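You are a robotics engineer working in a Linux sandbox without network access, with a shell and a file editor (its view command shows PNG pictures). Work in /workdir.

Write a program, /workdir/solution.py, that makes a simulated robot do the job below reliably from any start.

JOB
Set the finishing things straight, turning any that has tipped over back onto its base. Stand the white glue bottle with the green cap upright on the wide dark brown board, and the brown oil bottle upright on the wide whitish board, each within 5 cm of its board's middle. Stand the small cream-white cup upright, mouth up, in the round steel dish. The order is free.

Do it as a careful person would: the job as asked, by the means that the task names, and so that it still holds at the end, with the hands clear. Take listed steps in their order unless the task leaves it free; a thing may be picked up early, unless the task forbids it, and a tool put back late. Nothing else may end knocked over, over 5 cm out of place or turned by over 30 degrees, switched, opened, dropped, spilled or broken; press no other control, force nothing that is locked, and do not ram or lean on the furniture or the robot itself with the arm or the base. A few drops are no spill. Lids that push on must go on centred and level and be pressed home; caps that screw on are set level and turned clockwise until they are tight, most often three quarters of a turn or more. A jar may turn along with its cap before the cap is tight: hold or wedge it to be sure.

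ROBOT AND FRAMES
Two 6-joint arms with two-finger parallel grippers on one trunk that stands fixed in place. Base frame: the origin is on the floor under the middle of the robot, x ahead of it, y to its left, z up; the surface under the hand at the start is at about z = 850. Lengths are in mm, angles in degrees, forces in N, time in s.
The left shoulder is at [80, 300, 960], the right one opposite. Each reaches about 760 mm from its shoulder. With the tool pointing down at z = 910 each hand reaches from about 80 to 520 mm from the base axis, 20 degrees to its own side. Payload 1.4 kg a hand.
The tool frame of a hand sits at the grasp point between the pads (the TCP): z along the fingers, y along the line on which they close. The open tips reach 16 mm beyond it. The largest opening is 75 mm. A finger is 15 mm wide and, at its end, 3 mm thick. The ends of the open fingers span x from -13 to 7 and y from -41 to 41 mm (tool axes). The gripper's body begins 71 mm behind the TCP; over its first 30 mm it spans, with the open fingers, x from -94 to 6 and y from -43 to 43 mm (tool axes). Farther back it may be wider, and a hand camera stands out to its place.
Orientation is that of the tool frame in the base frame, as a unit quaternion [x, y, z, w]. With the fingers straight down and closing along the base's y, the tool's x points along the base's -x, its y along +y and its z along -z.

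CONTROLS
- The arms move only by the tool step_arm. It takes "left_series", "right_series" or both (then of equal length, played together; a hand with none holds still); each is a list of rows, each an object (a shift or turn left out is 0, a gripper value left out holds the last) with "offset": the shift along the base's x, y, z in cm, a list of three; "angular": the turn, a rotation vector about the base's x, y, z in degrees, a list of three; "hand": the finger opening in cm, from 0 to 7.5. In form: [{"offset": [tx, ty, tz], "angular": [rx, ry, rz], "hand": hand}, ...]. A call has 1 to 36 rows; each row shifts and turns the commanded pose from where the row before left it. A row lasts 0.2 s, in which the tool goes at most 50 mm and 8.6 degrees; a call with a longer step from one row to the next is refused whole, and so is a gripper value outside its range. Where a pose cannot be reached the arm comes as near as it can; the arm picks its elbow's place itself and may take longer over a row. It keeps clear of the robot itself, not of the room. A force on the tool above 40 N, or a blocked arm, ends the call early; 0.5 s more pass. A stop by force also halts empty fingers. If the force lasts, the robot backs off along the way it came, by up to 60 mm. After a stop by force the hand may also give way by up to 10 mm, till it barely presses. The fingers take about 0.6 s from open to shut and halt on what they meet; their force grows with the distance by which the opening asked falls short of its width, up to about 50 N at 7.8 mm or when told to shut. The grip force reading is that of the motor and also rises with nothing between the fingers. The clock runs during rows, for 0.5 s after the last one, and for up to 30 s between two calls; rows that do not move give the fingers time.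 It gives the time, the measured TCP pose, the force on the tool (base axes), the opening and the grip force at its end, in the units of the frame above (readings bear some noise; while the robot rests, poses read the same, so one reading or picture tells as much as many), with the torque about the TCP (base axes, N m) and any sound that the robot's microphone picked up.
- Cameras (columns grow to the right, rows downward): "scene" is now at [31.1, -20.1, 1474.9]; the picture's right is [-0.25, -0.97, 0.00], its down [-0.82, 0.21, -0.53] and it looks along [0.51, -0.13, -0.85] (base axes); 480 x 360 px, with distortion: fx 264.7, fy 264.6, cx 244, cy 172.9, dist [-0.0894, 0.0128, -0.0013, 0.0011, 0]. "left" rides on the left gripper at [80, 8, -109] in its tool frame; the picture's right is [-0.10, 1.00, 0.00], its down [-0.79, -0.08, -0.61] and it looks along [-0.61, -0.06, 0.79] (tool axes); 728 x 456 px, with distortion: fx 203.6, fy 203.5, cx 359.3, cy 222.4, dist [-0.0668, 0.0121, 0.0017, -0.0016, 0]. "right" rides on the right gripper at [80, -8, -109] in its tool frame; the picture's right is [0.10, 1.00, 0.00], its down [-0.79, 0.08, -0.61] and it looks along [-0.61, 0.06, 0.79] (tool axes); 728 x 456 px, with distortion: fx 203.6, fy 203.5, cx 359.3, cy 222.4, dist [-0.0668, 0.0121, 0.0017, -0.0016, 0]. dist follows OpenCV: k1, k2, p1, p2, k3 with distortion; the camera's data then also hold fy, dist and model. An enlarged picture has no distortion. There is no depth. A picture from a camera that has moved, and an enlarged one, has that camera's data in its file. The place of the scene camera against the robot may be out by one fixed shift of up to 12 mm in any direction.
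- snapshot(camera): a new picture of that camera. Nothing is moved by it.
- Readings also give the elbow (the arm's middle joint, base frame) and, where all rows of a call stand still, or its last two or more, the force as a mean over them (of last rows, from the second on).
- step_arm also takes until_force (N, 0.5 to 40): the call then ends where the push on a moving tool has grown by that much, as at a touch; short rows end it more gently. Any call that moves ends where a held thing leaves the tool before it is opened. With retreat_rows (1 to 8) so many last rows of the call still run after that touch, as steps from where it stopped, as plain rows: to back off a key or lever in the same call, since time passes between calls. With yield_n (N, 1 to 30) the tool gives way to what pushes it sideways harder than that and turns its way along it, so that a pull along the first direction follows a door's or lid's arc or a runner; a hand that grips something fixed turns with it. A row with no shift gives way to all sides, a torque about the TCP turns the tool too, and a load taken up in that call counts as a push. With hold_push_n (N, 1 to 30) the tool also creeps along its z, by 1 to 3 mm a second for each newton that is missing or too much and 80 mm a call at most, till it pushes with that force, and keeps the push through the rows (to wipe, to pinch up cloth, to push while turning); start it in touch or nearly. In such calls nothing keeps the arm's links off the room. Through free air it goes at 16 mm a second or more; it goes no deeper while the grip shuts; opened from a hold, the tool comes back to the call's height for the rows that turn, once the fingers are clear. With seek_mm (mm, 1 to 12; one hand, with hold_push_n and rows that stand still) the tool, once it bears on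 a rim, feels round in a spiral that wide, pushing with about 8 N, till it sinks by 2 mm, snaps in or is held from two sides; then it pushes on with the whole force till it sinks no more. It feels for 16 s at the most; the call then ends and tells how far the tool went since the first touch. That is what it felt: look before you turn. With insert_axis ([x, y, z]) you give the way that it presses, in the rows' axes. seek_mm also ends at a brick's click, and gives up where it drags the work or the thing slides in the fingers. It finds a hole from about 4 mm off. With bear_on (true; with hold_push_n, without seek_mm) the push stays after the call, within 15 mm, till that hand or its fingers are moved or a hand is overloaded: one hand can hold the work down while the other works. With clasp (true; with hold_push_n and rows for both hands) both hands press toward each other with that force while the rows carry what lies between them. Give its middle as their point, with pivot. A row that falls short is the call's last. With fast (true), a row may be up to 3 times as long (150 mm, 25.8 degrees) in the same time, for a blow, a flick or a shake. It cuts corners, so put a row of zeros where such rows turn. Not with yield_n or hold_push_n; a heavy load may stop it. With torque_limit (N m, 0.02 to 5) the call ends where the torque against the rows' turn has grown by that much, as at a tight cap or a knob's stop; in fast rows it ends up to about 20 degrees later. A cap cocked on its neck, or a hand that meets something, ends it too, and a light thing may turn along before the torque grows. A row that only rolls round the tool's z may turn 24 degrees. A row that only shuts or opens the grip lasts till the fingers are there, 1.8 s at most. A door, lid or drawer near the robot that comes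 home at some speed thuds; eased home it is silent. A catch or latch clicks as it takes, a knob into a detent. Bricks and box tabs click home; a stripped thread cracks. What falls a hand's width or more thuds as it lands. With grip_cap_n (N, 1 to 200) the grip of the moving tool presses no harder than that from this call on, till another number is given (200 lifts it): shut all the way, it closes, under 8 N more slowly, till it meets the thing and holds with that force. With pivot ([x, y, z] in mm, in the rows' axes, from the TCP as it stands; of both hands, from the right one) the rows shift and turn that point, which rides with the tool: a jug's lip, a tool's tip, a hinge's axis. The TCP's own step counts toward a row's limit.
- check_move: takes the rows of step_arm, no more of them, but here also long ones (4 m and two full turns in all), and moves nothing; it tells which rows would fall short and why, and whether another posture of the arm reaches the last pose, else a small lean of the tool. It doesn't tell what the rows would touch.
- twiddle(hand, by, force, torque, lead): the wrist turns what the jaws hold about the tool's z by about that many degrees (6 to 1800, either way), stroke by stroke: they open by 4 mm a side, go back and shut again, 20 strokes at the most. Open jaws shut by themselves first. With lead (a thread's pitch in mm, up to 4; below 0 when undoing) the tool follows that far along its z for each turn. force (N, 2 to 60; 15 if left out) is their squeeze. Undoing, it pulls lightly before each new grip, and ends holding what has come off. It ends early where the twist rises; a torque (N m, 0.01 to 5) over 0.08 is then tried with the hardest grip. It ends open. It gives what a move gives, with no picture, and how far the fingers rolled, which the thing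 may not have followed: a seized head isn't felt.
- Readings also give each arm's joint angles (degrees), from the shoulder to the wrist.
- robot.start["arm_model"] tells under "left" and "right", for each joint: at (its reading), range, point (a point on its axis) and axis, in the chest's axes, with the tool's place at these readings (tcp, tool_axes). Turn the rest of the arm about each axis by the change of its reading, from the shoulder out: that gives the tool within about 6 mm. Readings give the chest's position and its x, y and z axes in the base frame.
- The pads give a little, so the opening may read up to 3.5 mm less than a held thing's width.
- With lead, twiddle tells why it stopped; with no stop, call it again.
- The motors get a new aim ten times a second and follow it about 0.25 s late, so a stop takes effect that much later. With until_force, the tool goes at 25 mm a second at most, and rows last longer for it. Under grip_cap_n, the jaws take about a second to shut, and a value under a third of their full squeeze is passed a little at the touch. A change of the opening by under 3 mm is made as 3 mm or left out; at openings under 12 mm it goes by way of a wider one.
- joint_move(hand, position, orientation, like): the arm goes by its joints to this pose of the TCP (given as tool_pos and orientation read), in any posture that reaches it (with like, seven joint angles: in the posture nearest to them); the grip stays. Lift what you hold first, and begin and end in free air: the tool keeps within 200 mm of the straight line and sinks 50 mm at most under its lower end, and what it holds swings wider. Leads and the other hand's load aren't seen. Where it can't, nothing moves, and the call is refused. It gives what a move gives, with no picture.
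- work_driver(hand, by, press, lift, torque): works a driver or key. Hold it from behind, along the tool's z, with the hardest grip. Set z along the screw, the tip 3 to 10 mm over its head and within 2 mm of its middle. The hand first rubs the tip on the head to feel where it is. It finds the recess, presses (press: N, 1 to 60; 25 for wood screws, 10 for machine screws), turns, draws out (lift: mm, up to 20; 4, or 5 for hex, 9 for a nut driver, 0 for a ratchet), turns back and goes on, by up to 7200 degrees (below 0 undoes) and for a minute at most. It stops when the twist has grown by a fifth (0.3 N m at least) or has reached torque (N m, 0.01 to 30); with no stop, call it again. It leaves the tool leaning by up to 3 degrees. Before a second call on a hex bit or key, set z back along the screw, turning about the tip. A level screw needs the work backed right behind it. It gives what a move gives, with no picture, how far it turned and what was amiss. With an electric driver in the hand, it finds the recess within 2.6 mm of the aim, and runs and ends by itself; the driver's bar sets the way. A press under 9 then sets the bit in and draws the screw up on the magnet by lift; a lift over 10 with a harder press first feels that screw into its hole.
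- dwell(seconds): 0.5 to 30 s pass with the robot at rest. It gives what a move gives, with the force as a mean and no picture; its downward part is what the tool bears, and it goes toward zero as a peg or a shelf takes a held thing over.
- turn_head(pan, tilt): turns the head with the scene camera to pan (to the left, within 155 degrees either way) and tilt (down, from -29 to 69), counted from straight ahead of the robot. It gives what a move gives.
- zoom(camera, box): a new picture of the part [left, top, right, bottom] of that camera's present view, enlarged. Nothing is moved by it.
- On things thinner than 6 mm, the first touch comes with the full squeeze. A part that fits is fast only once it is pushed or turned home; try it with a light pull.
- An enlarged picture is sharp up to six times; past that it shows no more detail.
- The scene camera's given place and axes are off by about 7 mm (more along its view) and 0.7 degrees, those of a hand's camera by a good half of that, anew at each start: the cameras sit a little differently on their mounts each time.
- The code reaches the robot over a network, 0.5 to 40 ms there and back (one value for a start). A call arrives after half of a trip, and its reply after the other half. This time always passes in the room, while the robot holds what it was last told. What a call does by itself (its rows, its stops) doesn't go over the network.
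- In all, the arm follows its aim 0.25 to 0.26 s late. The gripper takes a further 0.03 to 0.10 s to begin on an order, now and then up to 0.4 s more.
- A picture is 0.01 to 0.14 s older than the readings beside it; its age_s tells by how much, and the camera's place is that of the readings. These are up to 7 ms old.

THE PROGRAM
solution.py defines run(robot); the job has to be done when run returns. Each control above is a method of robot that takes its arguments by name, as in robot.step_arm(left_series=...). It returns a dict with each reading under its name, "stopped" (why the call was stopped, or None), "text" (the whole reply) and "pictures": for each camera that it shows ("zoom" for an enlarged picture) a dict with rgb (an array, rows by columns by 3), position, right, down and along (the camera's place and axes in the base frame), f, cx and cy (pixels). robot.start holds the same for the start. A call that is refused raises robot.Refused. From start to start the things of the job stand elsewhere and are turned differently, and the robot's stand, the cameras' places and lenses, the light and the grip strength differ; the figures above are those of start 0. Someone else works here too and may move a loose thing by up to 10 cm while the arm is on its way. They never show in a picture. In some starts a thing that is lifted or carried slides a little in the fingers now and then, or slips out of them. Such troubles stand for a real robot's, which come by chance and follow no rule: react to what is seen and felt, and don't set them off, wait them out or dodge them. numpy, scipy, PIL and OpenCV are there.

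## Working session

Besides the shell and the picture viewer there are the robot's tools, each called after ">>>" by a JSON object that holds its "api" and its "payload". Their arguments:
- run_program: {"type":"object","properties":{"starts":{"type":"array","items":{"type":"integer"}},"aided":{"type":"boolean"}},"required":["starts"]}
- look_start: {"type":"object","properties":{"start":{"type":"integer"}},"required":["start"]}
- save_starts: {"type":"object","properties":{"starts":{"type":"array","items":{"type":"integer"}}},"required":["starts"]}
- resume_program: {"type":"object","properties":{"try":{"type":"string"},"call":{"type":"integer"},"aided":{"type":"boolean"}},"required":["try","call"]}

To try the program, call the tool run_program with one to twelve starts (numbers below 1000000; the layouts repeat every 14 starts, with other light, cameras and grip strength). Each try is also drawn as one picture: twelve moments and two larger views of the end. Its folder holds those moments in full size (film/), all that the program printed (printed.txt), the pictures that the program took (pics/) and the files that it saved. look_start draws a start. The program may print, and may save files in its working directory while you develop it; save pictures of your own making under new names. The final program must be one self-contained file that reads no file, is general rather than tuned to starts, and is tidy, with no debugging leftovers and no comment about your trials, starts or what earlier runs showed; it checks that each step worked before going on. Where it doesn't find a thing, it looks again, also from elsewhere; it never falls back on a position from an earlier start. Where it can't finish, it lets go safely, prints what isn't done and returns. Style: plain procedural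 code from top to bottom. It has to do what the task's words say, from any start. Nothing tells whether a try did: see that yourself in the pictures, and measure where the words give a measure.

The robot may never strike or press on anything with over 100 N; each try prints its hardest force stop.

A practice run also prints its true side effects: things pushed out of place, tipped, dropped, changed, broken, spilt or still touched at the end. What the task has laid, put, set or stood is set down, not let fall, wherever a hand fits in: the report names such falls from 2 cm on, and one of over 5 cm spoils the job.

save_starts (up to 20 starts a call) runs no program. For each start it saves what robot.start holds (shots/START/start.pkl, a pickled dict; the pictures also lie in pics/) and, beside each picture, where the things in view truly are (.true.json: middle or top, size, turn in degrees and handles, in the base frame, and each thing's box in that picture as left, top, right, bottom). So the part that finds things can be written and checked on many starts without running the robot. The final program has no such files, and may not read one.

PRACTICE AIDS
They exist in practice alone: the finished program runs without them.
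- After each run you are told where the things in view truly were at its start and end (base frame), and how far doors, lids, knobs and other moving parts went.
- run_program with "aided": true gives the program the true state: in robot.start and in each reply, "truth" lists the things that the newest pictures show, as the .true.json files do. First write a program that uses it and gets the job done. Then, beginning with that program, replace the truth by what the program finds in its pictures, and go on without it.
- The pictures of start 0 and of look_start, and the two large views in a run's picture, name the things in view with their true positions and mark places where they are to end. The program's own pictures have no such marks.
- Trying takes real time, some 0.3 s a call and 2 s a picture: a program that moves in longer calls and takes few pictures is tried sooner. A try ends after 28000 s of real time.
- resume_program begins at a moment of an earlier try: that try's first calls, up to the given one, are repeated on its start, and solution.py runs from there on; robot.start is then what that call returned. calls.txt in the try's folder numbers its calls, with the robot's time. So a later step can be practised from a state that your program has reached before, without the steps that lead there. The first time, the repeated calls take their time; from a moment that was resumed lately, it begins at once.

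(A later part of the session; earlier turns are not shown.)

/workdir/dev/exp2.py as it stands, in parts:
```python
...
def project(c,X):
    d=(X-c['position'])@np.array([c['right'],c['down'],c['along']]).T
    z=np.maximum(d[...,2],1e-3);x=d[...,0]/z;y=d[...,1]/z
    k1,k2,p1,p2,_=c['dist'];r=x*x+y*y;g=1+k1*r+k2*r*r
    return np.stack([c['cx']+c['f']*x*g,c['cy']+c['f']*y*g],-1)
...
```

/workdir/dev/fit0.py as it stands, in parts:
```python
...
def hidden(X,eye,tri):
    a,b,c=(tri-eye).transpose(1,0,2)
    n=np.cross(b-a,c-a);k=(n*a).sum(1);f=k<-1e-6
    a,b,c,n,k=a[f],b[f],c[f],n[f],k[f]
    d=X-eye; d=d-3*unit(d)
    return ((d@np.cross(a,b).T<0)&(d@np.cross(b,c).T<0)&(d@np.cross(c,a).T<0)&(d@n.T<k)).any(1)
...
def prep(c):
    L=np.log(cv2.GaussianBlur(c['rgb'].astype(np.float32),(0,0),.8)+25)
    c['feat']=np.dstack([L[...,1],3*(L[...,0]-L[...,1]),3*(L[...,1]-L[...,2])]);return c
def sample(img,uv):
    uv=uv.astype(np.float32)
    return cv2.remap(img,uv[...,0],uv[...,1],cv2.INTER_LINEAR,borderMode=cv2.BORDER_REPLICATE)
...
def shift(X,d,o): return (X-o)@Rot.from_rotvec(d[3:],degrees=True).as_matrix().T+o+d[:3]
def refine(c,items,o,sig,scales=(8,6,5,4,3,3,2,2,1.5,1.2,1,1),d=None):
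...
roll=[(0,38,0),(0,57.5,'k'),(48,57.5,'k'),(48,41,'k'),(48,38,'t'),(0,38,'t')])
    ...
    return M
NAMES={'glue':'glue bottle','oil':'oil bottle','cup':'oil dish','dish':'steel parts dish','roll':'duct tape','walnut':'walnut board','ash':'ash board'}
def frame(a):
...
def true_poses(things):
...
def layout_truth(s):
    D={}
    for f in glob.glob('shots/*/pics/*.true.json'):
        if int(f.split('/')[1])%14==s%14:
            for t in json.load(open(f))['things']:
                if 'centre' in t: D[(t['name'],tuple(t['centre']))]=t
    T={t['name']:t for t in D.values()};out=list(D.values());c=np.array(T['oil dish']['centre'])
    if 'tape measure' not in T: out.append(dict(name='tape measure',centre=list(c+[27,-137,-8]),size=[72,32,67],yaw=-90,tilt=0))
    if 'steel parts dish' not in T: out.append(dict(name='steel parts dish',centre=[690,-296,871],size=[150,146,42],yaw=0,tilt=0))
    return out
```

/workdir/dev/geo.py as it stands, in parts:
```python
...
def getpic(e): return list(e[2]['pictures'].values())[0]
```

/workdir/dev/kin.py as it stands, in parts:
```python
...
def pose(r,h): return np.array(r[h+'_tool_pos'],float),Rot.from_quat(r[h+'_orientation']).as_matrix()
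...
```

```bash
cd /workdir; mkdir -p src; cat > src/a_shapes.py <<'E'
"""Stand the glue bottle, the oil bottle and the cup on their places.

Things are found by fitting their shapes to the head camera's pictures, and are measured again by
the hand camera before they are gripped and while they are held. Grips and paths are chosen for
reach and clearance. After every move the bench is looked over afresh, until all three stand right.

Lengths are in mm. A pose is a pair (position, rotation matrix); a thing's pose has its origin in
the middle of its base and its z along its axis. Joint angles are in radians.
"""
import cv2
import numpy as np
from scipy.spatial import cKDTree
from scipy.spatial.transform import Rotation

BENCH = 850.0
UP = np.array([0.0, 0.0, 1.0])
SIDE = {"right": 1, "left": -1}
RANDOM = np.random.default_rng(0)


# ---------------------------------------------------------------- geometry

def unit(v):
    return v / np.maximum(np.linalg.norm(v, axis=-1, keepdims=True), 1e-9)


def turn(axis, degrees):
    """Rotation matrices about axis 0, 1 or 2, for one angle or an array of them."""
    vectors = np.multiply.outer(degrees, np.eye(3)[axis])
    return Rotation.from_rotvec(vectors.reshape(-1, 3), degrees=True).as_matrix().reshape(vectors.shape + (3,))


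def spin(vector):
    return Rotation.from_rotvec(vector, degrees=True).as_matrix()


def carry(pose, points):
    """Points of a frame, given in the frame in which that frame has this pose (or these poses)."""
    return points @ np.swapaxes(pose[1], -1, -2) + pose[0][..., None, :]


def compose(a, b):
    return a[0] + (a[1] @ b[0][..., None])[..., 0], a[1] @ b[1]


def invert(pose):
    back = np.swapaxes(pose[1], -1, -2)
    return -(back @ pose[0][..., None])[..., 0], back


def angle(a, b):
    return np.degrees(np.arccos(np.clip((a * b).sum(-1), -1, 1)))


# ---------------------------------------------------------------- shapes

def turned(*profile):
    """Rings of a round part, from (height, radius, paint of the band that ends there)."""
    around = np.radians(np.arange(0, 360, 10))
    return [(np.stack([r * np.cos(around), r * np.sin(around), 0 * around + h], 1), paint)
            for h, r, paint in profile]


def squared(*profile):
    """Rings of a square-cut part, from (height, length, width, paint)."""
    corners = np.array([[1, 1, 0], [-1, 1, 0], [-1, -1, 0], [1, -1, 0]]) / 2
    return [(corners * [length, width, 0] + h * UP, paint) for h, length, width, paint in profile]


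def solid(*parts):
    """Triangles, painted surface points and edge points of a body made of stacks of rings."""
    triangles, paints, edges = [], [], []
    for part in parts:
        here = np.array([ring for ring, _ in part])
        beside = np.roll(here, -1, 1)
        normals = unit(np.cross(beside[1:] - here[:-1], here[1:] - beside[:-1]))
        for i, j in np.ndindex(normals.shape[:2]):
            a, b, c, d = here[i, j], beside[i, j], beside[i + 1, j], here[i + 1, j]
            triangles += [(a, b, c), (a, c, d)]
            paints += [part[i + 1][1]] * 2
            lines = [(a, b, normals[i - 1, j], part[i][1] != part[i + 1][1])] if i else []
            if abs(d[2] - a[2]) > 2:
                lines.append((a, d, normals[i, j - 1], False))
            for start, end, other, painted in lines:
                count = max(1, round(np.linalg.norm(end - start) / 5))
                marked = painted or other @ normals[i, j] < 0.6
                edges += [(start + (k + 0.5) / count * (end - start), unit(end - start), normals[i, j], other, marked)
                          for k in range(count)]
    triangles = np.array(triangles)
    faces = np.cross(triangles[:, 1] - triangles[:, 0], triangles[:, 2] - triangles[:, 0])
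    areas = np.cumsum(np.linalg.norm(faces, axis=1) / 2)
    picks = RANDOM.permutation(np.searchsorted(areas, np.arange(10, areas[-1], 20)))
    skin = (RANDOM.dirichlet([1, 1, 1], len(picks))[:, :, None] * triangles[picks]).sum(1)
    return {"triangles": triangles, "edges": [np.array(column) for column in zip(*edges)], "skin": skin,
            "normals": unit(faces[picks]), "paints": np.array(paints)[picks],
            "middle": UP * triangles[..., 2].max() / 2}


SHAPES = {
    "glue bottle": solid(turned(
        (0, 0, "white"), (0, 26, "white"), (4, 30, "white"), (34, 30, "white"), (102.5, 30, "mint"),
        (111, 28.7, "white"), (142.5, 13, "white"), (150, 12.5, "white"), (150, 14.3, "green"),
        (171.5, 14.3, "green"), (171.5, 0, "green"))),
    "oil bottle": solid(turned(
        (0, 0, "amber"), (0, 28, "amber"), (4, 32, "amber"), (37.5, 32, "amber"), (115.5, 32, "paper"),
        (122, 31, "amber"), (158, 14, "amber"), (171.5, 12, "amber"), (171.5, 15.7, "cocoa"),
        (191.5, 15.7, "cocoa"), (191.5, 0, "cocoa"))),
    "cup": solid(turned((0, 0, "cream"), (0, 36, "cream"), (46, 44.8, "cream"), (4.5, 31.5, "cream"), (4.5, 0, "cream"))),
    "steel dish": solid(turned((11, 0, "wood"), (11, 63, "wood"), (42, 74.5, "wood"), (14, 62, "steel"), (14, 0, "steel"))),
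    "dark board": solid(squared((0, 0, 0, "walnut"), (0, 240, 110, "walnut"), (22, 240, 110, "walnut"), (22, 0, 0, "walnut"))),
    "pale board": solid(squared((0, 0, 0, "wood"), (0, 240, 110, "wood"), (20, 240, 110, "wood"), (20, 0, 0, "ash"))),
    "tape roll": solid(turned(
        (0, 38, "black"), (0, 57.5, "black"), (48, 57.5, "black"), (48, 41, "black"), (48, 38, "wood"), (0, 38, "wood"))),
    "tape measure": solid(squared(
        (0, 0, 0, "black"), (0, 72, 32, "black"), (40, 72, 32, "blue"), (58, 56, 32, "black"), (66, 28, 30, "black"),
        (66, 0, 0, "black"))),
    "stamp": solid(
        squared((0, 0, 0, "print"), (0, 62, 28, "print"), (20, 62, 28, "print"), (20, 0, 0, "beech")),
        turned((20, 7.5, "beech"), (48, 5.5, "beech"), (61, 12.5, "beech"), (72, 12.5, "beech"), (78, 8, "beech"),
               (78, 0, "beech"))),
}
E
cat > dev/t8.py <<'E'
import sys,os;sys.path.insert(0,'dev');sys.path.insert(0,'src')
from fit0 import *
import a_shapes as A
NAMES.update({'measure':'tape measure','stamp':'rubber stamp'})
KEY={'glue':'glue bottle','oil':'oil bottle','cup':'cup','dish':'steel dish','roll':'tape roll','walnut':'dark board','ash':'pale board','measure':'tape measure','stamp':'stamp'}
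M={k:dict(zip('XTABF',A.SHAPES[n]['edges']),tri=A.SHAPES[n]['triangles'],mid=A.SHAPES[n]['middle']) for k,n in KEY.items()}
pics=[]
for f in glob.glob('runs/00[34]*/log.pkl'):
    s=int(f.split('start')[1].split('/')[0]);L=pickle.load(open(f,'rb'))
    pics+=[(s,getpic(e)) for e in L if e[0]=='wide']
for s in [1,2,4,5,6,8,9,10,12,17,18,19]:
    pics.append((s,pickle.load(open(f'shots/{s}/start.pkl','rb'))['pictures']['scene']))
st={};ims=[]
for s,c in pics:
    prep(c);TP=true_poses(layout_truth(s));items=[(M[k],*TP[k]) for k in ('roll','walnut','cup','oil','measure')]
    r=max((refine(c,items,np.array([550,0,850.]),[15,15,15,.7,.7,.7],scales=(3,2,1.5,1,1,1),d=[dx,dy,0,0,0,0]) for dx in(-12,0,12,24) for dy in (-12,0,12)),key=lambda r:r[1])
    d=r[0];Q=Rot.from_rotvec(d[3:],degrees=True).as_matrix()
    g=np.array([[x,y,850.] for x in range(400,800,10) for y in range(-400,400,10)])
    F=c['feat']/[1,3,3];F=F.astype(np.float32);bench=np.median(sample(F,project(c,g)[None])[0],0);print(s,d.round(1),round(r[1],2),bench.round(2))
    for k,n in KEY.items():
        if 'dist' in c and k in('glue','dish','ash') and s not in(6,9,10,12): continue
        m=A.SHAPES[n];p,R=TP[k];p=shift(p,d,np.array([550,0,850.]));R=Q@R;eye=(c['position']-p)@R
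        X=m['skin'][:800];v=((unit(eye-X)*m['normals'][:800]).sum(1)>.3)&~hidden(X,eye,m['triangles'])
        col=sample(F,project(c,X@R.T+p)[None])[0]-bench
        for pa in set(m['paints'][:800][v]): st.setdefault((k,str(pa)),[]).append(col[v&(m['paints'][:800]==pa)])
    st.setdefault(('bench',''),[]).append(sample(F,project(c,g)[None])[0]-bench)
np.set_printoptions(suppress=True,linewidth=200)
for k,v in st.items():
    a=np.vstack(v);q=np.percentile(a,[16,50,84],axis=0);print(k,q[1].round(2),((q[2]-q[0])/2).round(3),'between',np.std([np.median(x,0) for x in v],0).round(3))
E
python3 dev/t8.py
```

```text
14 [ 9.1 -0.9  9.3  0.  -0.2 -0.1] 0.69 [5.22 0.16 0.23]
24 [ 1.5  3.1 11.1  0.  -0.4  0.4] 0.63 [5.17 0.14 0.15]
20 [ 9.2  8.4 -4.8  0.7 -0.1 -0.1] 0.68 [5.4  0.15 0.18]
0 [10.6  3.2 16.  -0.4 -0.7  0.1] 0.63 [5.01 0.11 0.17]
7 [ 4.7 11.3  5.6 -0.1 -0.5  0.1] 0.62 [5.09 0.15 0.19]
15 [-0.2 -0.1 16.4  0.2 -0.6 -0.2] 0.62 [5.17 0.13 0.19]
16 [ 7.1  1.1  2.5 -0.4 -0.4  0.1] 0.64 [5.12 0.12 0.2 ]
3 [13.1  6.3  1.6 -0.3 -0.4  0.8] 0.68 [5.34 0.15 0.22]
1 [ 6.6  4.5 -2.8  0.2 -0.2  0.2] 0.62 [5.04 0.11 0.14]
2 [ 8.1 -2.4 -3.9 -0.3 -0.1 -0.1] 0.59 [5.27 0.11 0.14]
4 [ 7.8  7.5 -0.1  0.2 -0.5  0.1] 0.63 [5.34 0.11 0.17]
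5 [-11.1  17.1  10.9   0.6  -0.2  -0. ] 0.63 [5.07 0.14 0.13]
6 [11.9 -4.3  0.5  0.  -0.5  0.2] 0.66 [5.34 0.12 0.16]
8 [ 4.8 -2.6 -0.8  0.5 -0.1 -0.3] 0.66 [5.08 0.14 0.19]
9 [18.2 -1.3  1.1 -0.  -0.7 -0.1] 0.62 [5.46 0.08 0.13]
10 [-4.5 -4.4  7.4 -0.3 -0.4  0.1] 0.63 [4.95 0.19 0.22]
12 [ 5.  -2.9 -5.  -0.1 -0.1 -0.2] 0.61 [5.28 0.15 0.22]
17 [-1.1 -6.6  5.9 -0.2 -0.5 -0.7] 0.59 [5.17 0.13 0.17]
18 [10.4  7.8  1.2  0.3 -0.3 -0.2] 0.62 [5.47 0.04 0.13]
19 [ 2.9  8.1  6.3  0.2 -0.6  0. ] 0.66 [5.16 0.16 0.16]
('glue', 'green') [-0.24 -0.19 -0.06] [0.236 0.142 0.05 ] between [0.074 0.025 0.018]
('glue', 'white') [ 0.29 -0.13 -0.14] [0.149 0.032 0.039] between [0.084 0.018 0.021]
('glue', 'mint') [ 0.21 -0.25 -0.07] [0.142 0.053 0.026] between [0.053 0.037 0.009]
('oil', 'amber') [-0.76  0.16  0.1 ] [0.37  0.121 0.128] between [0.112 0.033 0.02 ]
('oil', 'cocoa') [-0.78  0.04  0.  ] [0.146 0.033 0.036] between [0.079 0.024 0.019]
('oil', 'paper') [ 0.12 -0.06 -0.03] [0.159 0.032 0.032] between [0.089 0.022 0.023]
('cup', 'cream') [ 0.13 -0.07 -0.06] [0.163 0.018 0.017] between [0.075 0.013 0.008]
('dish', 'wood') [-0.24  0.01  0.02] [0.102 0.023 0.026] between [0.027 0.022 0.015]
('dish', 'steel') [-0.61 -0.08 -0.1 ] [0.254 0.047 0.047] between [0.099 0.026 0.017]
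('roll', 'wood') [-0.38  0.    0.04] [0.182 0.03  0.033] between [0.08  0.021 0.018]
('roll', 'black') [-0.55 -0.06 -0.07] [0.349 0.038 0.046] between [0.108 0.022 0.01 ]
('walnut', 'walnut') [-0.32  0.11  0.02] [0.133 0.025 0.032] between [0.081 0.015 0.01 ]
('ash', 'ash') [ 0.15 -0.06 -0.08] [0.073 0.016 0.013] between [0.034 0.005 0.003]
('ash', 'wood') [-0.25  0.01 -0.02] [0.144 0.03  0.028] between [0.072 0.021 0.013]
('measure', 'blue') [-0.64 -0.07 -0.2 ] [0.244 0.063 0.134] between [0.098 0.031 0.027]
('measure', 'black') [-0.57 -0.11 -0.18] [0.194 0.09  0.179] between [0.081 0.023 0.014]
('stamp', 'print') [-0.13 -0.02 -0.03] [0.18  0.021 0.019] between [0.103 0.013 0.008]
('stamp', 'beech') [ 0.13 -0.01 -0.01] [0.161 0.035 0.027] between [0.069 0.014 0.015]
('bench', '') [0. 0. 0.] [0.346 0.052 0.056] between [0. 0. 0.]
```

```bash
cd /workdir && ls -la . src dev runs && cat src/a_shapes.py
```

```text
.:
total 36
drwxr-xr-x  8 agent agent 4096 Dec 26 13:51 .
drwxr-xr-x 22 root  root  4096 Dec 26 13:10 ..
drwxr-xr-x  2 agent agent 4096 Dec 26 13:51 dev
drwxr-xr-x  2 agent agent 4096 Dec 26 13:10 pics
drwxr-xr-x 11 agent agent 4096 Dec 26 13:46 runs
drwxr-xr-x 20 agent agent 4096 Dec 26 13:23 shots
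-rw-r--r--  1 agent agent 3466 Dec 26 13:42 solution.py
drwxr-xr-x  2 agent agent 4096 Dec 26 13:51 src
drwxr-xr-x  3 agent agent 4096 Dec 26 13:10 start0

dev:
total 14508
drwxr-xr-x 2 agent agent    4096 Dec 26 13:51 .
drwxr-xr-x 8 agent agent    4096 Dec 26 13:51 ..
-rw-r--r-- 1 agent agent    3470 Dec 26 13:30 exp1.py
-rw-r--r-- 1 agent agent    1484 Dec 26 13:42 exp2.py
-rw-r--r-- 1 agent agent    5890 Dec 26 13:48 fit0.py
-rw-r--r-- 1 agent agent    1886 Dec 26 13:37 geo.py
-rw-r--r-- 1 agent agent    1982 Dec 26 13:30 kin.py
-rw-r--r-- 1 agent agent 2916555 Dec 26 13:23 m0.png
-rw-r--r-- 1 agent agent 2851862 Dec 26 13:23 m1.png
-rw-r--r-- 1 agent agent 2866912 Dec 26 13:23 m2.png
-rw-r--r-- 1 agent agent     665 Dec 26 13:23 mont.py
-rw-r--r-- 1 agent agent    1016 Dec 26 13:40 o1
-rw-r--r-- 1 agent agent     936 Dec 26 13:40 o2
-rw-r--r-- 1 agent agent    1017 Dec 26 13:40 o3
-rw-r--r-- 1 agent agent     896 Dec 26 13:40 o4
-rw-r--r-- 1 agent agent     830 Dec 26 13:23 summ.py
-rw-r--r-- 1 agent agent     650 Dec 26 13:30 t1.py
-rw-r--r-- 1 agent agent 4094249 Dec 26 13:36 t2.png
-rw-r--r-- 1 agent agent     602 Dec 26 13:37 t2.py
-rw-r--r-- 1 agent agent     856 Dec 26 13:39 t3.py
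-rw-r--r-- 1 agent agent    2839 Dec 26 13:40 t4.py
-rw-r--r-- 1 agent agent     813 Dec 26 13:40 t5.py
-rw-r--r-- 1 agent agent    1643 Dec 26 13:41 t6.py
-rw-r--r-- 1 agent agent    2592 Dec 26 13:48 t7.py
-rw-r--r-- 1 agent agent    2190 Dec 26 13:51 t8.py
-rw-r--r-- 1 agent agent  640283 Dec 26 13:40 t_cup.png
-rw-r--r-- 1 agent agent  517888 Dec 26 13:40 t_dish.png
-rw-r--r-- 1 agent agent  411967 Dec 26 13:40 t_glue.png
-rw-r--r-- 1 agent agent  444804 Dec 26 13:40 t_oil.png
-rw-r--r-- 1 agent agent     777 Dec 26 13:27 tile.py

runs:
total 44
drwxr-xr-x 11 agent agent 4096 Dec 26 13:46 .
drwxr-xr-x  8 agent agent 4096 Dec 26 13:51 ..
drwxr-xr-x  4 agent agent 4096 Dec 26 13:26 002_start0
drwxr-xr-x  4 agent agent 4096 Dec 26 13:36 003_start0
drwxr-xr-x  4 agent agent 4096 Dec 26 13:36 003_start3
drwxr-xr-x  4 agent agent 4096 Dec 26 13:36 003_start7
drwxr-xr-x  4 agent agent 4096 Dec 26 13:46 004_start14
drwxr-xr-x  4 agent agent 4096 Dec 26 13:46 004_start15
drwxr-xr-x  4 agent agent 4096 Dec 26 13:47 004_start16
drwxr-xr-x  4 agent agent 4096 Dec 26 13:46 004_start20
drwxr-xr-x  4 agent agent 4096 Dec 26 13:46 004_start24

src:
total 16
drwxr-xr-x 2 agent agent 4096 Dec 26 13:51 .
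drwxr-xr-x 8 agent agent 4096 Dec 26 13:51 ..
-rw-r--r-- 1 agent agent 5845 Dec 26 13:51 a_shapes.py
"""Stand the glue bottle, the oil bottle and the cup on their places.

Things are found by fitting their shapes to the head camera's pictures, and are measured again by
the hand camera before they are gripped and while they are held. Grips and paths are chosen for
reach and clearance. After every move the bench is looked over afresh, until all three stand right.

Lengths are in mm. A pose is a pair (position, rotation matrix); a thing's pose has its origin in
the middle of its base and its z along its axis. Joint angles are in radians.
"""
import cv2
import numpy as np
from scipy.spatial import cKDTree
from scipy.spatial.transform import Rotation

BENCH = 850.0
UP = np.array([0.0, 0.0, 1.0])
SIDE = {"right": 1, "left": -1}
RANDOM = np.random.default_rng(0)


# ---------------------------------------------------------------- geometry

def unit(v):
    return v / np.maximum(np.linalg.norm(v, axis=-1, keepdims=True), 1e-9)


def turn(axis, degrees):
    """Rotation matrices about axis 0, 1 or 2, for one angle or an array of them."""
    vectors = np.multiply.outer(degrees, np.eye(3)[axis])
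    return Rotation.from_rotvec(vectors.reshape(-1, 3), degrees=True).as_matrix().reshape(vectors.shape + (3,))


def spin(vector):
    return Rotation.from_rotvec(vector, degrees=True).as_matrix()


def carry(pose, points):
    """Points of a frame, given in the frame in which that frame has this pose (or these poses)."""
    return points @ np.swapaxes(pose[1], -1, -2) + pose[0][..., None, :]


def compose(a, b):
    return a[0] + (a[1] @ b[0][..., None])[..., 0], a[1] @ b[1]


def invert(pose):
    back = np.swapaxes(pose[1], -1, -2)
    return -(back @ pose[0][..., None])[..., 0], back


def angle(a, b):
    return np.degrees(np.arccos(np.clip((a * b).sum(-1), -1, 1)))


# ---------------------------------------------------------------- shapes

def turned(*profile):
    """Rings of a round part, from (height, radius, paint of the band that ends there)."""
    around = np.radians(np.arange(0, 360, 10))
    return [(np.stack([r * np.cos(around), r * np.sin(around), 0 * around + h], 1), paint)
            for h, r, paint in profile]


def squared(*profile):
    """Rings of a square-cut part, from (height, length, width, paint)."""
    corners = np.array([[1, 1, 0], [-1, 1, 0], [-1, -1, 0], [1, -1, 0]]) / 2
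    return [(corners * [length, width, 0] + h * UP, paint) for h, length, width, paint in profile]


def solid(*parts):
    """Triangles, painted surface points and edge points of a body made of stacks of rings."""
    triangles, paints, edges = [], [], []
    for part in parts:
        here = np.array([ring for ring, _ in part])
        beside = np.roll(here, -1, 1)
        normals = unit(np.cross(beside[1:] - here[:-1], here[1:] - beside[:-1]))
        for i, j in np.ndindex(normals.shape[:2]):
            a, b, c, d = here[i, j], beside[i, j], beside[i + 1, j], here[i + 1, j]
            triangles += [(a, b, c), (a, c, d)]
            paints += [part[i + 1][1]] * 2
            lines = [(a, b, normals[i - 1, j], part[i][1] != part[i + 1][1])] if i else []
            if abs(d[2] - a[2]) > 2:
                lines.append((a, d, normals[i, j - 1], False))
            for start, end, other, painted in lines:
                count = max(1, round(np.linalg.norm(end - start) / 5))
                marked = painted or other @ normals[i, j] < 0.6
                edges += [(start + (k + 0.5) / count * (end - start), unit(end - start), normals[i, j], other, marked)
                          for k in range(count)]
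    triangles = np.array(triangles)
    faces = np.cross(triangles[:, 1] - triangles[:, 0], triangles[:, 2] - triangles[:, 0])
    areas = np.cumsum(np.linalg.norm(faces, axis=1) / 2)
    picks = RANDOM.permutation(np.searchsorted(areas, np.arange(10, areas[-1], 20)))
    skin = (RANDOM.dirichlet([1, 1, 1], len(picks))[:, :, None] * triangles[picks]).sum(1)
    return {"triangles": triangles, "edges": [np.array(column) for column in zip(*edges)], "skin": skin,
            "normals": unit(faces[picks]), "paints": np.array(paints)[picks],
            "middle": UP * triangles[..., 2].max() / 2}


SHAPES = {
    "glue bottle": solid(turned(
        (0, 0, "white"), (0, 26, "white"), (4, 30, "white"), (34, 30, "white"), (102.5, 30, "mint"),
        (111, 28.7, "white"), (142.5, 13, "white"), (150, 12.5, "white"), (150, 14.3, "green"),
        (171.5, 14.3, "green"), (171.5, 0, "green"))),
    "oil bottle": solid(turned(
        (0, 0, "amber"), (0, 28, "amber"), (4, 32, "amber"), (37.5, 32, "amber"), (115.5, 32, "paper"),
        (122, 31, "amber"), (158, 14, "amber"), (171.5, 12, "amber"), (171.5, 15.7, "cocoa"),
        (191.5, 15.7, "cocoa"), (191.5, 0, "cocoa"))),
    "cup": solid(turned((0, 0, "cream"), (0, 36, "cream"), (46, 44.8, "cream"), (4.5, 31.5, "cream"), (4.5, 0, "cream"))),
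    "steel dish": solid(turned((11, 0, "wood"), (11, 63, "wood"), (42, 74.5, "wood"), (14, 62, "steel"), (14, 0, "steel"))),
    "dark board": solid(squared((0, 0, 0, "walnut"), (0, 240, 110, "walnut"), (22, 240, 110, "walnut"), (22, 0, 0, "walnut"))),
    "pale board": solid(squared((0, 0, 0, "wood"), (0, 240, 110, "wood"), (20, 240, 110, "wood"), (20, 0, 0, "ash"))),
    "tape roll": solid(turned(
        (0, 38, "black"), (0, 57.5, "black"), (48, 57.5, "black"), (48, 41, "black"), (48, 38, "wood"), (0, 38, "wood"))),
    "tape measure": solid(squared(
        (0, 0, 0, "black"), (0, 72, 32, "black"), (40, 72, 32, "blue"), (58, 56, 32, "black"), (66, 28, 30, "black"),
        (66, 0, 0, "black"))),
    "stamp": solid(
        squared((0, 0, 0, "print"), (0, 62, 28, "print"), (20, 62, 28, "print"), (20, 0, 0, "beech")),
        turned((20, 7.5, "beech"), (48, 5.5, "beech"), (61, 12.5, "beech"), (72, 12.5, "beech"), (78, 8, "beech"),
               (78, 0, "beech"))),
}
```

```bash
cd /workdir && cat dev/kin.py && cat dev/fit0.py && cat dev/geo.py
```

```text
import numpy as np
from scipy.spatial.transform import Rotation as Rot
SIDE={'right':1,'left':-1}
LO=np.radians([-140,-88,2,-88,-88,-118]);HI=np.radians([140,118,175,88,88,118])
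def rot(axis,a):
    return Rot.from_rotvec(np.multiply.outer(a,np.eye(3)[axis])).as_matrix()
def joints(r,h):
    q=np.radians(r[h+'_joint angles']);s=SIDE[h]
    return np.array([s*q[0],q[1],q[3],q[4],s*(q[5]-np.pi/2),s*q[6]])
def fk(h,q):
    q=np.asarray(q);yaw=rot(2,q[...,0])
    def link(a,l): return l*(yaw@rot(1,a))[...,2]
    sh=np.array([60,-300*SIDE[h],960])+20*yaw[...,0]
    el=sh+link(q[...,1],264); wr=el+link(q[...,1]+q[...,2]-np.radians(13.76),252.2)
    ph=q[...,1]+q[...,2]+q[...,3]
    W=wr+link(ph,74)
    R=yaw@rot(1,ph)@rot(0,q[...,4])@rot(2,q[...,5])
    return W+R@np.array([44,0,166.3]),R
def ik(h,p,R):
    W=p-R@np.array([44,0,166.3])-np.array([60,-300*SIDE[h],960])
    yaw=np.arctan2(W[...,1],W[...,0])
    M=rot(2,-yaw)@R
    ph=np.arctan2(M[...,0,2],M[...,2,2])%(2*np.pi); b=-np.arcsin(np.clip(M[...,1,2],-1,1)); r=np.arctan2(M[...,1,0],M[...,1,1])
    x=np.hypot(W[...,0],W[...,1])-20-74*np.sin(ph); z=W[...,2]-74*np.cos(ph)
    c=(x*x+z*z-264**2-252.2**2)/(2*264*252.2)
    e=np.arccos(np.where(abs(c)<=1,c,np.nan))
    q2=np.arctan2(x,z)-np.arctan2(252.2*np.sin(e),264+252.2*np.cos(e)); q3=e+np.radians(13.76)
    return np.stack([yaw,q2,q3,ph-q2-q3,b,r],-1)
def pose(r,h): return np.array(r[h+'_tool_pos'],float),Rot.from_quat(r[h+'_orientation']).as_matrix()
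def tool(az,pitch,roll=0):
    return rot(2,np.radians(az))@rot(1,np.radians(90+pitch))@rot(2,np.radians(roll))
def rows_joint(h,q0,q1,step=35,turn=7):
    n=2
    while True:
        P,R=fk(h,np.linspace(q0,q1,n+1))
        d=np.diff(P,axis=0); w=Rot.from_matrix(R[1:]@R[:-1].transpose(0,2,1)).as_rotvec(degrees=True)
        if np.linalg.norm(d,axis=1).max()<step and np.linalg.norm(w,axis=1).max()<turn: break
        n+=1
    return [{'offset':(a/10).tolist(),'angular':b.tolist()} for a,b in zip(d,w)]
import sys;sys.path.insert(0,'dev')
from geo import *
ROUND=np.stack([np.cos(np.arange(36)*np.pi/18),np.sin(np.arange(36)*np.pi/18)],1)
def box(a,b): return np.array([[a,b],[-a,b],[-a,-b],[a,-b]])/2
def loft(outline,profile):
    V=np.array([[(r*x,r*y,h) for x,y in outline] for h,r,_ in profile],float)
    W=np.roll(V,-1,1)
    N=unit(np.cross(W[1:]-V[:-1],V[1:]-W[:-1]))
    paint=[c for _,_,c in profile[1:]]
    X=[];T=[];A=[];B=[];F=[]
    def edge(a,b,na,nb,marked):
        n=max(1,round(np.linalg.norm(b-a)/5))
        for f in (np.arange(n)+.5)/n:
            X.append(a+f*(b-a));T.append(unit(b-a));A.append(na);B.append(nb);F.append(marked or na@nb<.6)
    for i in range(len(profile)-1):
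        for j in range(len(outline)):
            if i: edge(V[i,j],W[i,j],N[i-1,j],N[i,j],paint[i]!=paint[i-1])
            if abs(profile[i+1][0]-profile[i][0])>2: edge(V[i,j],V[i+1,j],N[i,j-1],N[i,j],False)
    tri=np.concatenate([np.stack([V[:-1],W[:-1],W[1:]],2),np.stack([V[:-1],W[1:],V[1:]],2)]).reshape(-1,3,3)
    return dict(X=np.array(X),T=np.array(T),A=np.array(A),B=np.array(B),F=np.array(F),tri=tri,mid=np.array([0,0,max(h for h,_,_ in profile)/2]))
def hidden(X,eye,tri):
    a,b,c=(tri-eye).transpose(1,0,2)
    n=np.cross(b-a,c-a);k=(n*a).sum(1);f=k<-1e-6
    a,b,c,n,k=a[f],b[f],c[f],n[f],k[f]
    d=X-eye; d=d-3*unit(d)
    return ((d@np.cross(a,b).T<0)&(d@np.cross(b,c).T<0)&(d@np.cross(c,a).T<0)&(d@n.T<k)).any(1)
def contour(m,p,R,c):
    eye=(c['position']-p)@R; d=eye-m['X']
    a=(d*m['A']).sum(1)>0;b=(d*m['B']).sum(1)>0
    i=np.flatnonzero((a!=b)|(a&m['F']))
    i=i[~hidden(m['X'][i],eye,m['tri'])]
    return m['X'][i]@R.T+p,m['T'][i]@R.T
def prep(c):
    L=np.log(cv2.GaussianBlur(c['rgb'].astype(np.float32),(0,0),.8)+25)
    c['feat']=np.dstack([L[...,1],3*(L[...,0]-L[...,1]),3*(L[...,1]-L[...,2])]);return c
def sample(img,uv):
    uv=uv.astype(np.float32)
    return cv2.remap(img,uv[...,0],uv[...,1],cv2.INTER_LINEAR,borderMode=cv2.BORDER_REPLICATE)
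def match(c,X,T,s):
    uv=project(c,X);t=unit(project(c,X+.1*T)-uv);n=np.stack([-t[:,1],t[:,0]],1)
    k=np.arange(-np.ceil(3*s)-1,np.ceil(3*s)+1.1,.5)
    P=uv[:,None]+k[None,:,None]*n[:,None]
    F=(sample(c['feat'],P+t[:,None])+sample(c['feat'],P-t[:,None]))/2
    g=np.linalg.norm(F[:,4:]-F[:,:-4],axis=2);k=k[2:-2]
    peak=np.zeros_like(g);peak[:,1:-1]=(g[:,1:-1]>=g[:,2:])&(g[:,1:-1]>g[:,:-2])
    w=peak*g**2/(g**2+.15**2)*np.exp(-k**2/(2*s*s))
    h,wd=c['rgb'].shape[:2]
    ok=(uv[:,0]>2)&(uv[:,1]>2)&(uv[:,0]<wd-3)&(uv[:,1]<h-3)&((X-c['position'])@c['along']>.3*np.linalg.norm(X-c['position'],axis=1))
    if 'mask' in c: ok&=sample(c['mask'],uv[None])[0]<.5
    return uv,n,(w*k).sum(1)/(w.sum(1)+1e-9),w.max(1)*ok,ok
def shift(X,d,o): return (X-o)@Rot.from_rotvec(d[3:],degrees=True).as_matrix().T+o+d[:3]
def refine(c,items,o,sig,scales=(8,6,5,4,3,3,2,2,1.5,1.2,1,1),d=None):
    d=np.zeros(6) if d is None else np.array(d,float)
    for s in scales:
        Q=Rot.from_rotvec(d[3:],degrees=True).as_matrix()
        XT=[contour(m,shift(p,d,o),Q@R,c) for m,p,R in items]
        X=np.vstack([a for a,b in XT]);T=np.vstack([b for a,b in XT])
        uv,n,e,w,ok=match(c,X,T,s)
        J=np.stack([((project(c,shift(X,np.eye(6)[i]*.1,o+d[:3]))-uv)*n).sum(1)/.1 for i in range(6)],1)
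        w2=w/(4*s*s)
        d=d+np.linalg.solve((J.T*w2)@J+np.diag(1/np.square(sig)),(J.T*w2)@e-d/np.square(sig))
    return d,w.sum()/max(ok.sum(),1),X[ok]
SH=dict(
glue=[(0,0,0),(0,26,'w'),(4,30,'w'),(40,30,'w'),(108,30,'g'),(114,28.5,'w'),(143,13,'w'),(151,12,'w'),(151,15,'c'),(171.5,15,'c'),(171.5,0,'c')],
oil=[(0,0,0),(0,29,'b'),(3,32,'b'),(42,32,'b'),(120,32,'l'),(126,31,'b'),(162,13,'b'),(172,13,'b'),(172,16,'c'),(191,16,'c'),(191,0,'c')],
cup=[(0,0,0),(0,35,'c'),(46,44,'c'),(46,41,'c'),(4,32,'c'),(4,0,'c')],
dish=[(0,0,0),(0,64,'s'),(40,73,'s'),(40,71,'s'),(3,63,'s'),(3,0,'s')],
roll=[(0,38,0),(0,57.5,'k'),(48,57.5,'k'),(48,41,'k'),(48,38,'t'),(0,38,'t')])
def models(SH=SH):
    M={k:loft(ROUND,v) for k,v in SH.items()}
    M['walnut']=loft(box(240,110),[(0,0,0),(0,1,'w'),(22,1,'w'),(22,0,'w')])
    M['ash']=loft(box(240,110),[(0,0,0),(0,1,'w'),(20,1,'w'),(20,0,'w')])
    return M
NAMES={'glue':'glue bottle','oil':'oil bottle','cup':'oil dish','dish':'steel parts dish','roll':'duct tape','walnut':'walnut board','ash':'ash board'}
def frame(a):
    a=unit(np.array(a,float));return Rot.align_vectors([a],[[0,0,1]])[0].as_matrix()
def true_poses(things):
    T={t['name']:t for t in things};out={}
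    for k,n in NAMES.items():
        if n not in T: continue
        t=T[n];c=np.array(t['centre']);R=Rot.from_euler('z',t['yaw'],degrees=True).as_matrix()
        if k in('glue','oil') and t['tilt']>2:
            l=[np.array(x['centre']) for x in things if x['name']=='lid' and 70<np.linalg.norm(x['centre']-c)<95]
            R=frame(l[0]-c) if l else R@Rot.from_euler('x',t['tilt'],degrees=True).as_matrix()
        if k=='cup' and t['tilt']>2: R=R@Rot.from_euler('x',t['tilt'],degrees=True).as_matrix()
        out[k]=(c-R[:,2]*t['size'][2]/2,R)
    return out
def all_truth(L):
    D={}
    for e in L:
        for t in e[2]['truth']+e[1]['truth']:
            if 'centre' in t: D[(t['name'],tuple(t['centre']))]=t
    return list(D.values())
import json,glob
def layout_truth(s):
    D={}
    for f in glob.glob('shots/*/pics/*.true.json'):
        if int(f.split('/')[1])%14==s%14:
            for t in json.load(open(f))['things']:
                if 'centre' in t: D[(t['name'],tuple(t['centre']))]=t
    T={t['name']:t for t in D.values()};out=list(D.values());c=np.array(T['oil dish']['centre'])
    if 'tape measure' not in T: out.append(dict(name='tape measure',centre=list(c+[27,-137,-8]),size=[72,32,67],yaw=-90,tilt=0))
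    if 'steel parts dish' not in T: out.append(dict(name='steel parts dish',centre=[690,-296,871],size=[150,146,42],yaw=0,tilt=0))
    return out
import numpy as np,cv2,pickle
from scipy.spatial.transform import Rotation as Rot
from scipy.optimize import least_squares
from scipy.ndimage import map_coordinates
def unit(v): return v/np.linalg.norm(v,axis=-1,keepdims=True)
def project(c,X):
    d=(X-c['position'])@np.array([c['right'],c['down'],c['along']]).T
    z=np.maximum(d[...,2],1e-3);x=d[...,0]/z;y=d[...,1]/z
    if 'dist' in c:
        k1,k2,p1,p2,_=c['dist'];r=x*x+y*y;g=1+k1*r+k2*r*r
        x,y=x*g+2*p1*x*y+p2*(r+2*x*x),y*g+p1*(r+2*y*y)+2*p2*x*y
    return np.stack([c['cx']+c['f']*x,c['cy']+c.get('fy',c['f'])*y],-1)
def moved(c,t,w):
    R=Rot.from_rotvec(w,degrees=True).as_matrix();d=dict(c)
    d['position']=c['position']+t
    for k in['right','down','along']: d[k]=R@c[k]
    return d
def rev_contour(prof,rings,P,A,C,step=5):
    d=C-P;H=d@A;u=d-H*A;D=np.linalg.norm(u);u/=D;v=np.cross(A,u)
    X=[];T=[]
    for (h0,r0),(h1,r1) in zip(prof[:-1],prof[1:]):
        if h1-h0<4: continue
        s=(r1-r0)/(h1-h0);c=(r0+s*(H-h0))/D
        if abs(c)>=1: continue
        for sg in(1,-1):
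            e=c*u+sg*np.sqrt(1-c*c)*v
            for f in np.linspace(.12,.88,6): X.append(P+(h0+f*(h1-h0))*A+(r0+f*(r1-r0))*e);T.append(A+s*e)
    for h,r,a0,a1 in rings:
        for a in np.radians(np.linspace(a0,a1,int(abs(a1-a0)/12)+1)):
            X.append(P+h*A+r*(np.cos(a)*u+np.sin(a)*v));T.append(-np.sin(a)*u+np.cos(a)*v)
    return np.array(X),unit(np.array(T))
def draw(c,Xs,scale=3,crop=None):
    im=cv2.resize(c['rgb'][:,:,::-1].copy(),None,fx=scale,fy=scale,interpolation=cv2.INTER_CUBIC)
    pts=(project(c,Xs)+.5)*scale-.5
    for p in pts: cv2.circle(im,(int(round(p[0])),int(round(p[1]))),2,(0,0,255),-1)
    if crop:
        a=np.maximum(pts.min(0)-crop,0).astype(int);b=(pts.max(0)+crop).astype(int);im=im[a[1]:b[1],a[0]:b[0]]
    return im
def getpic(e): return list(e[2]['pictures'].values())[0]
```

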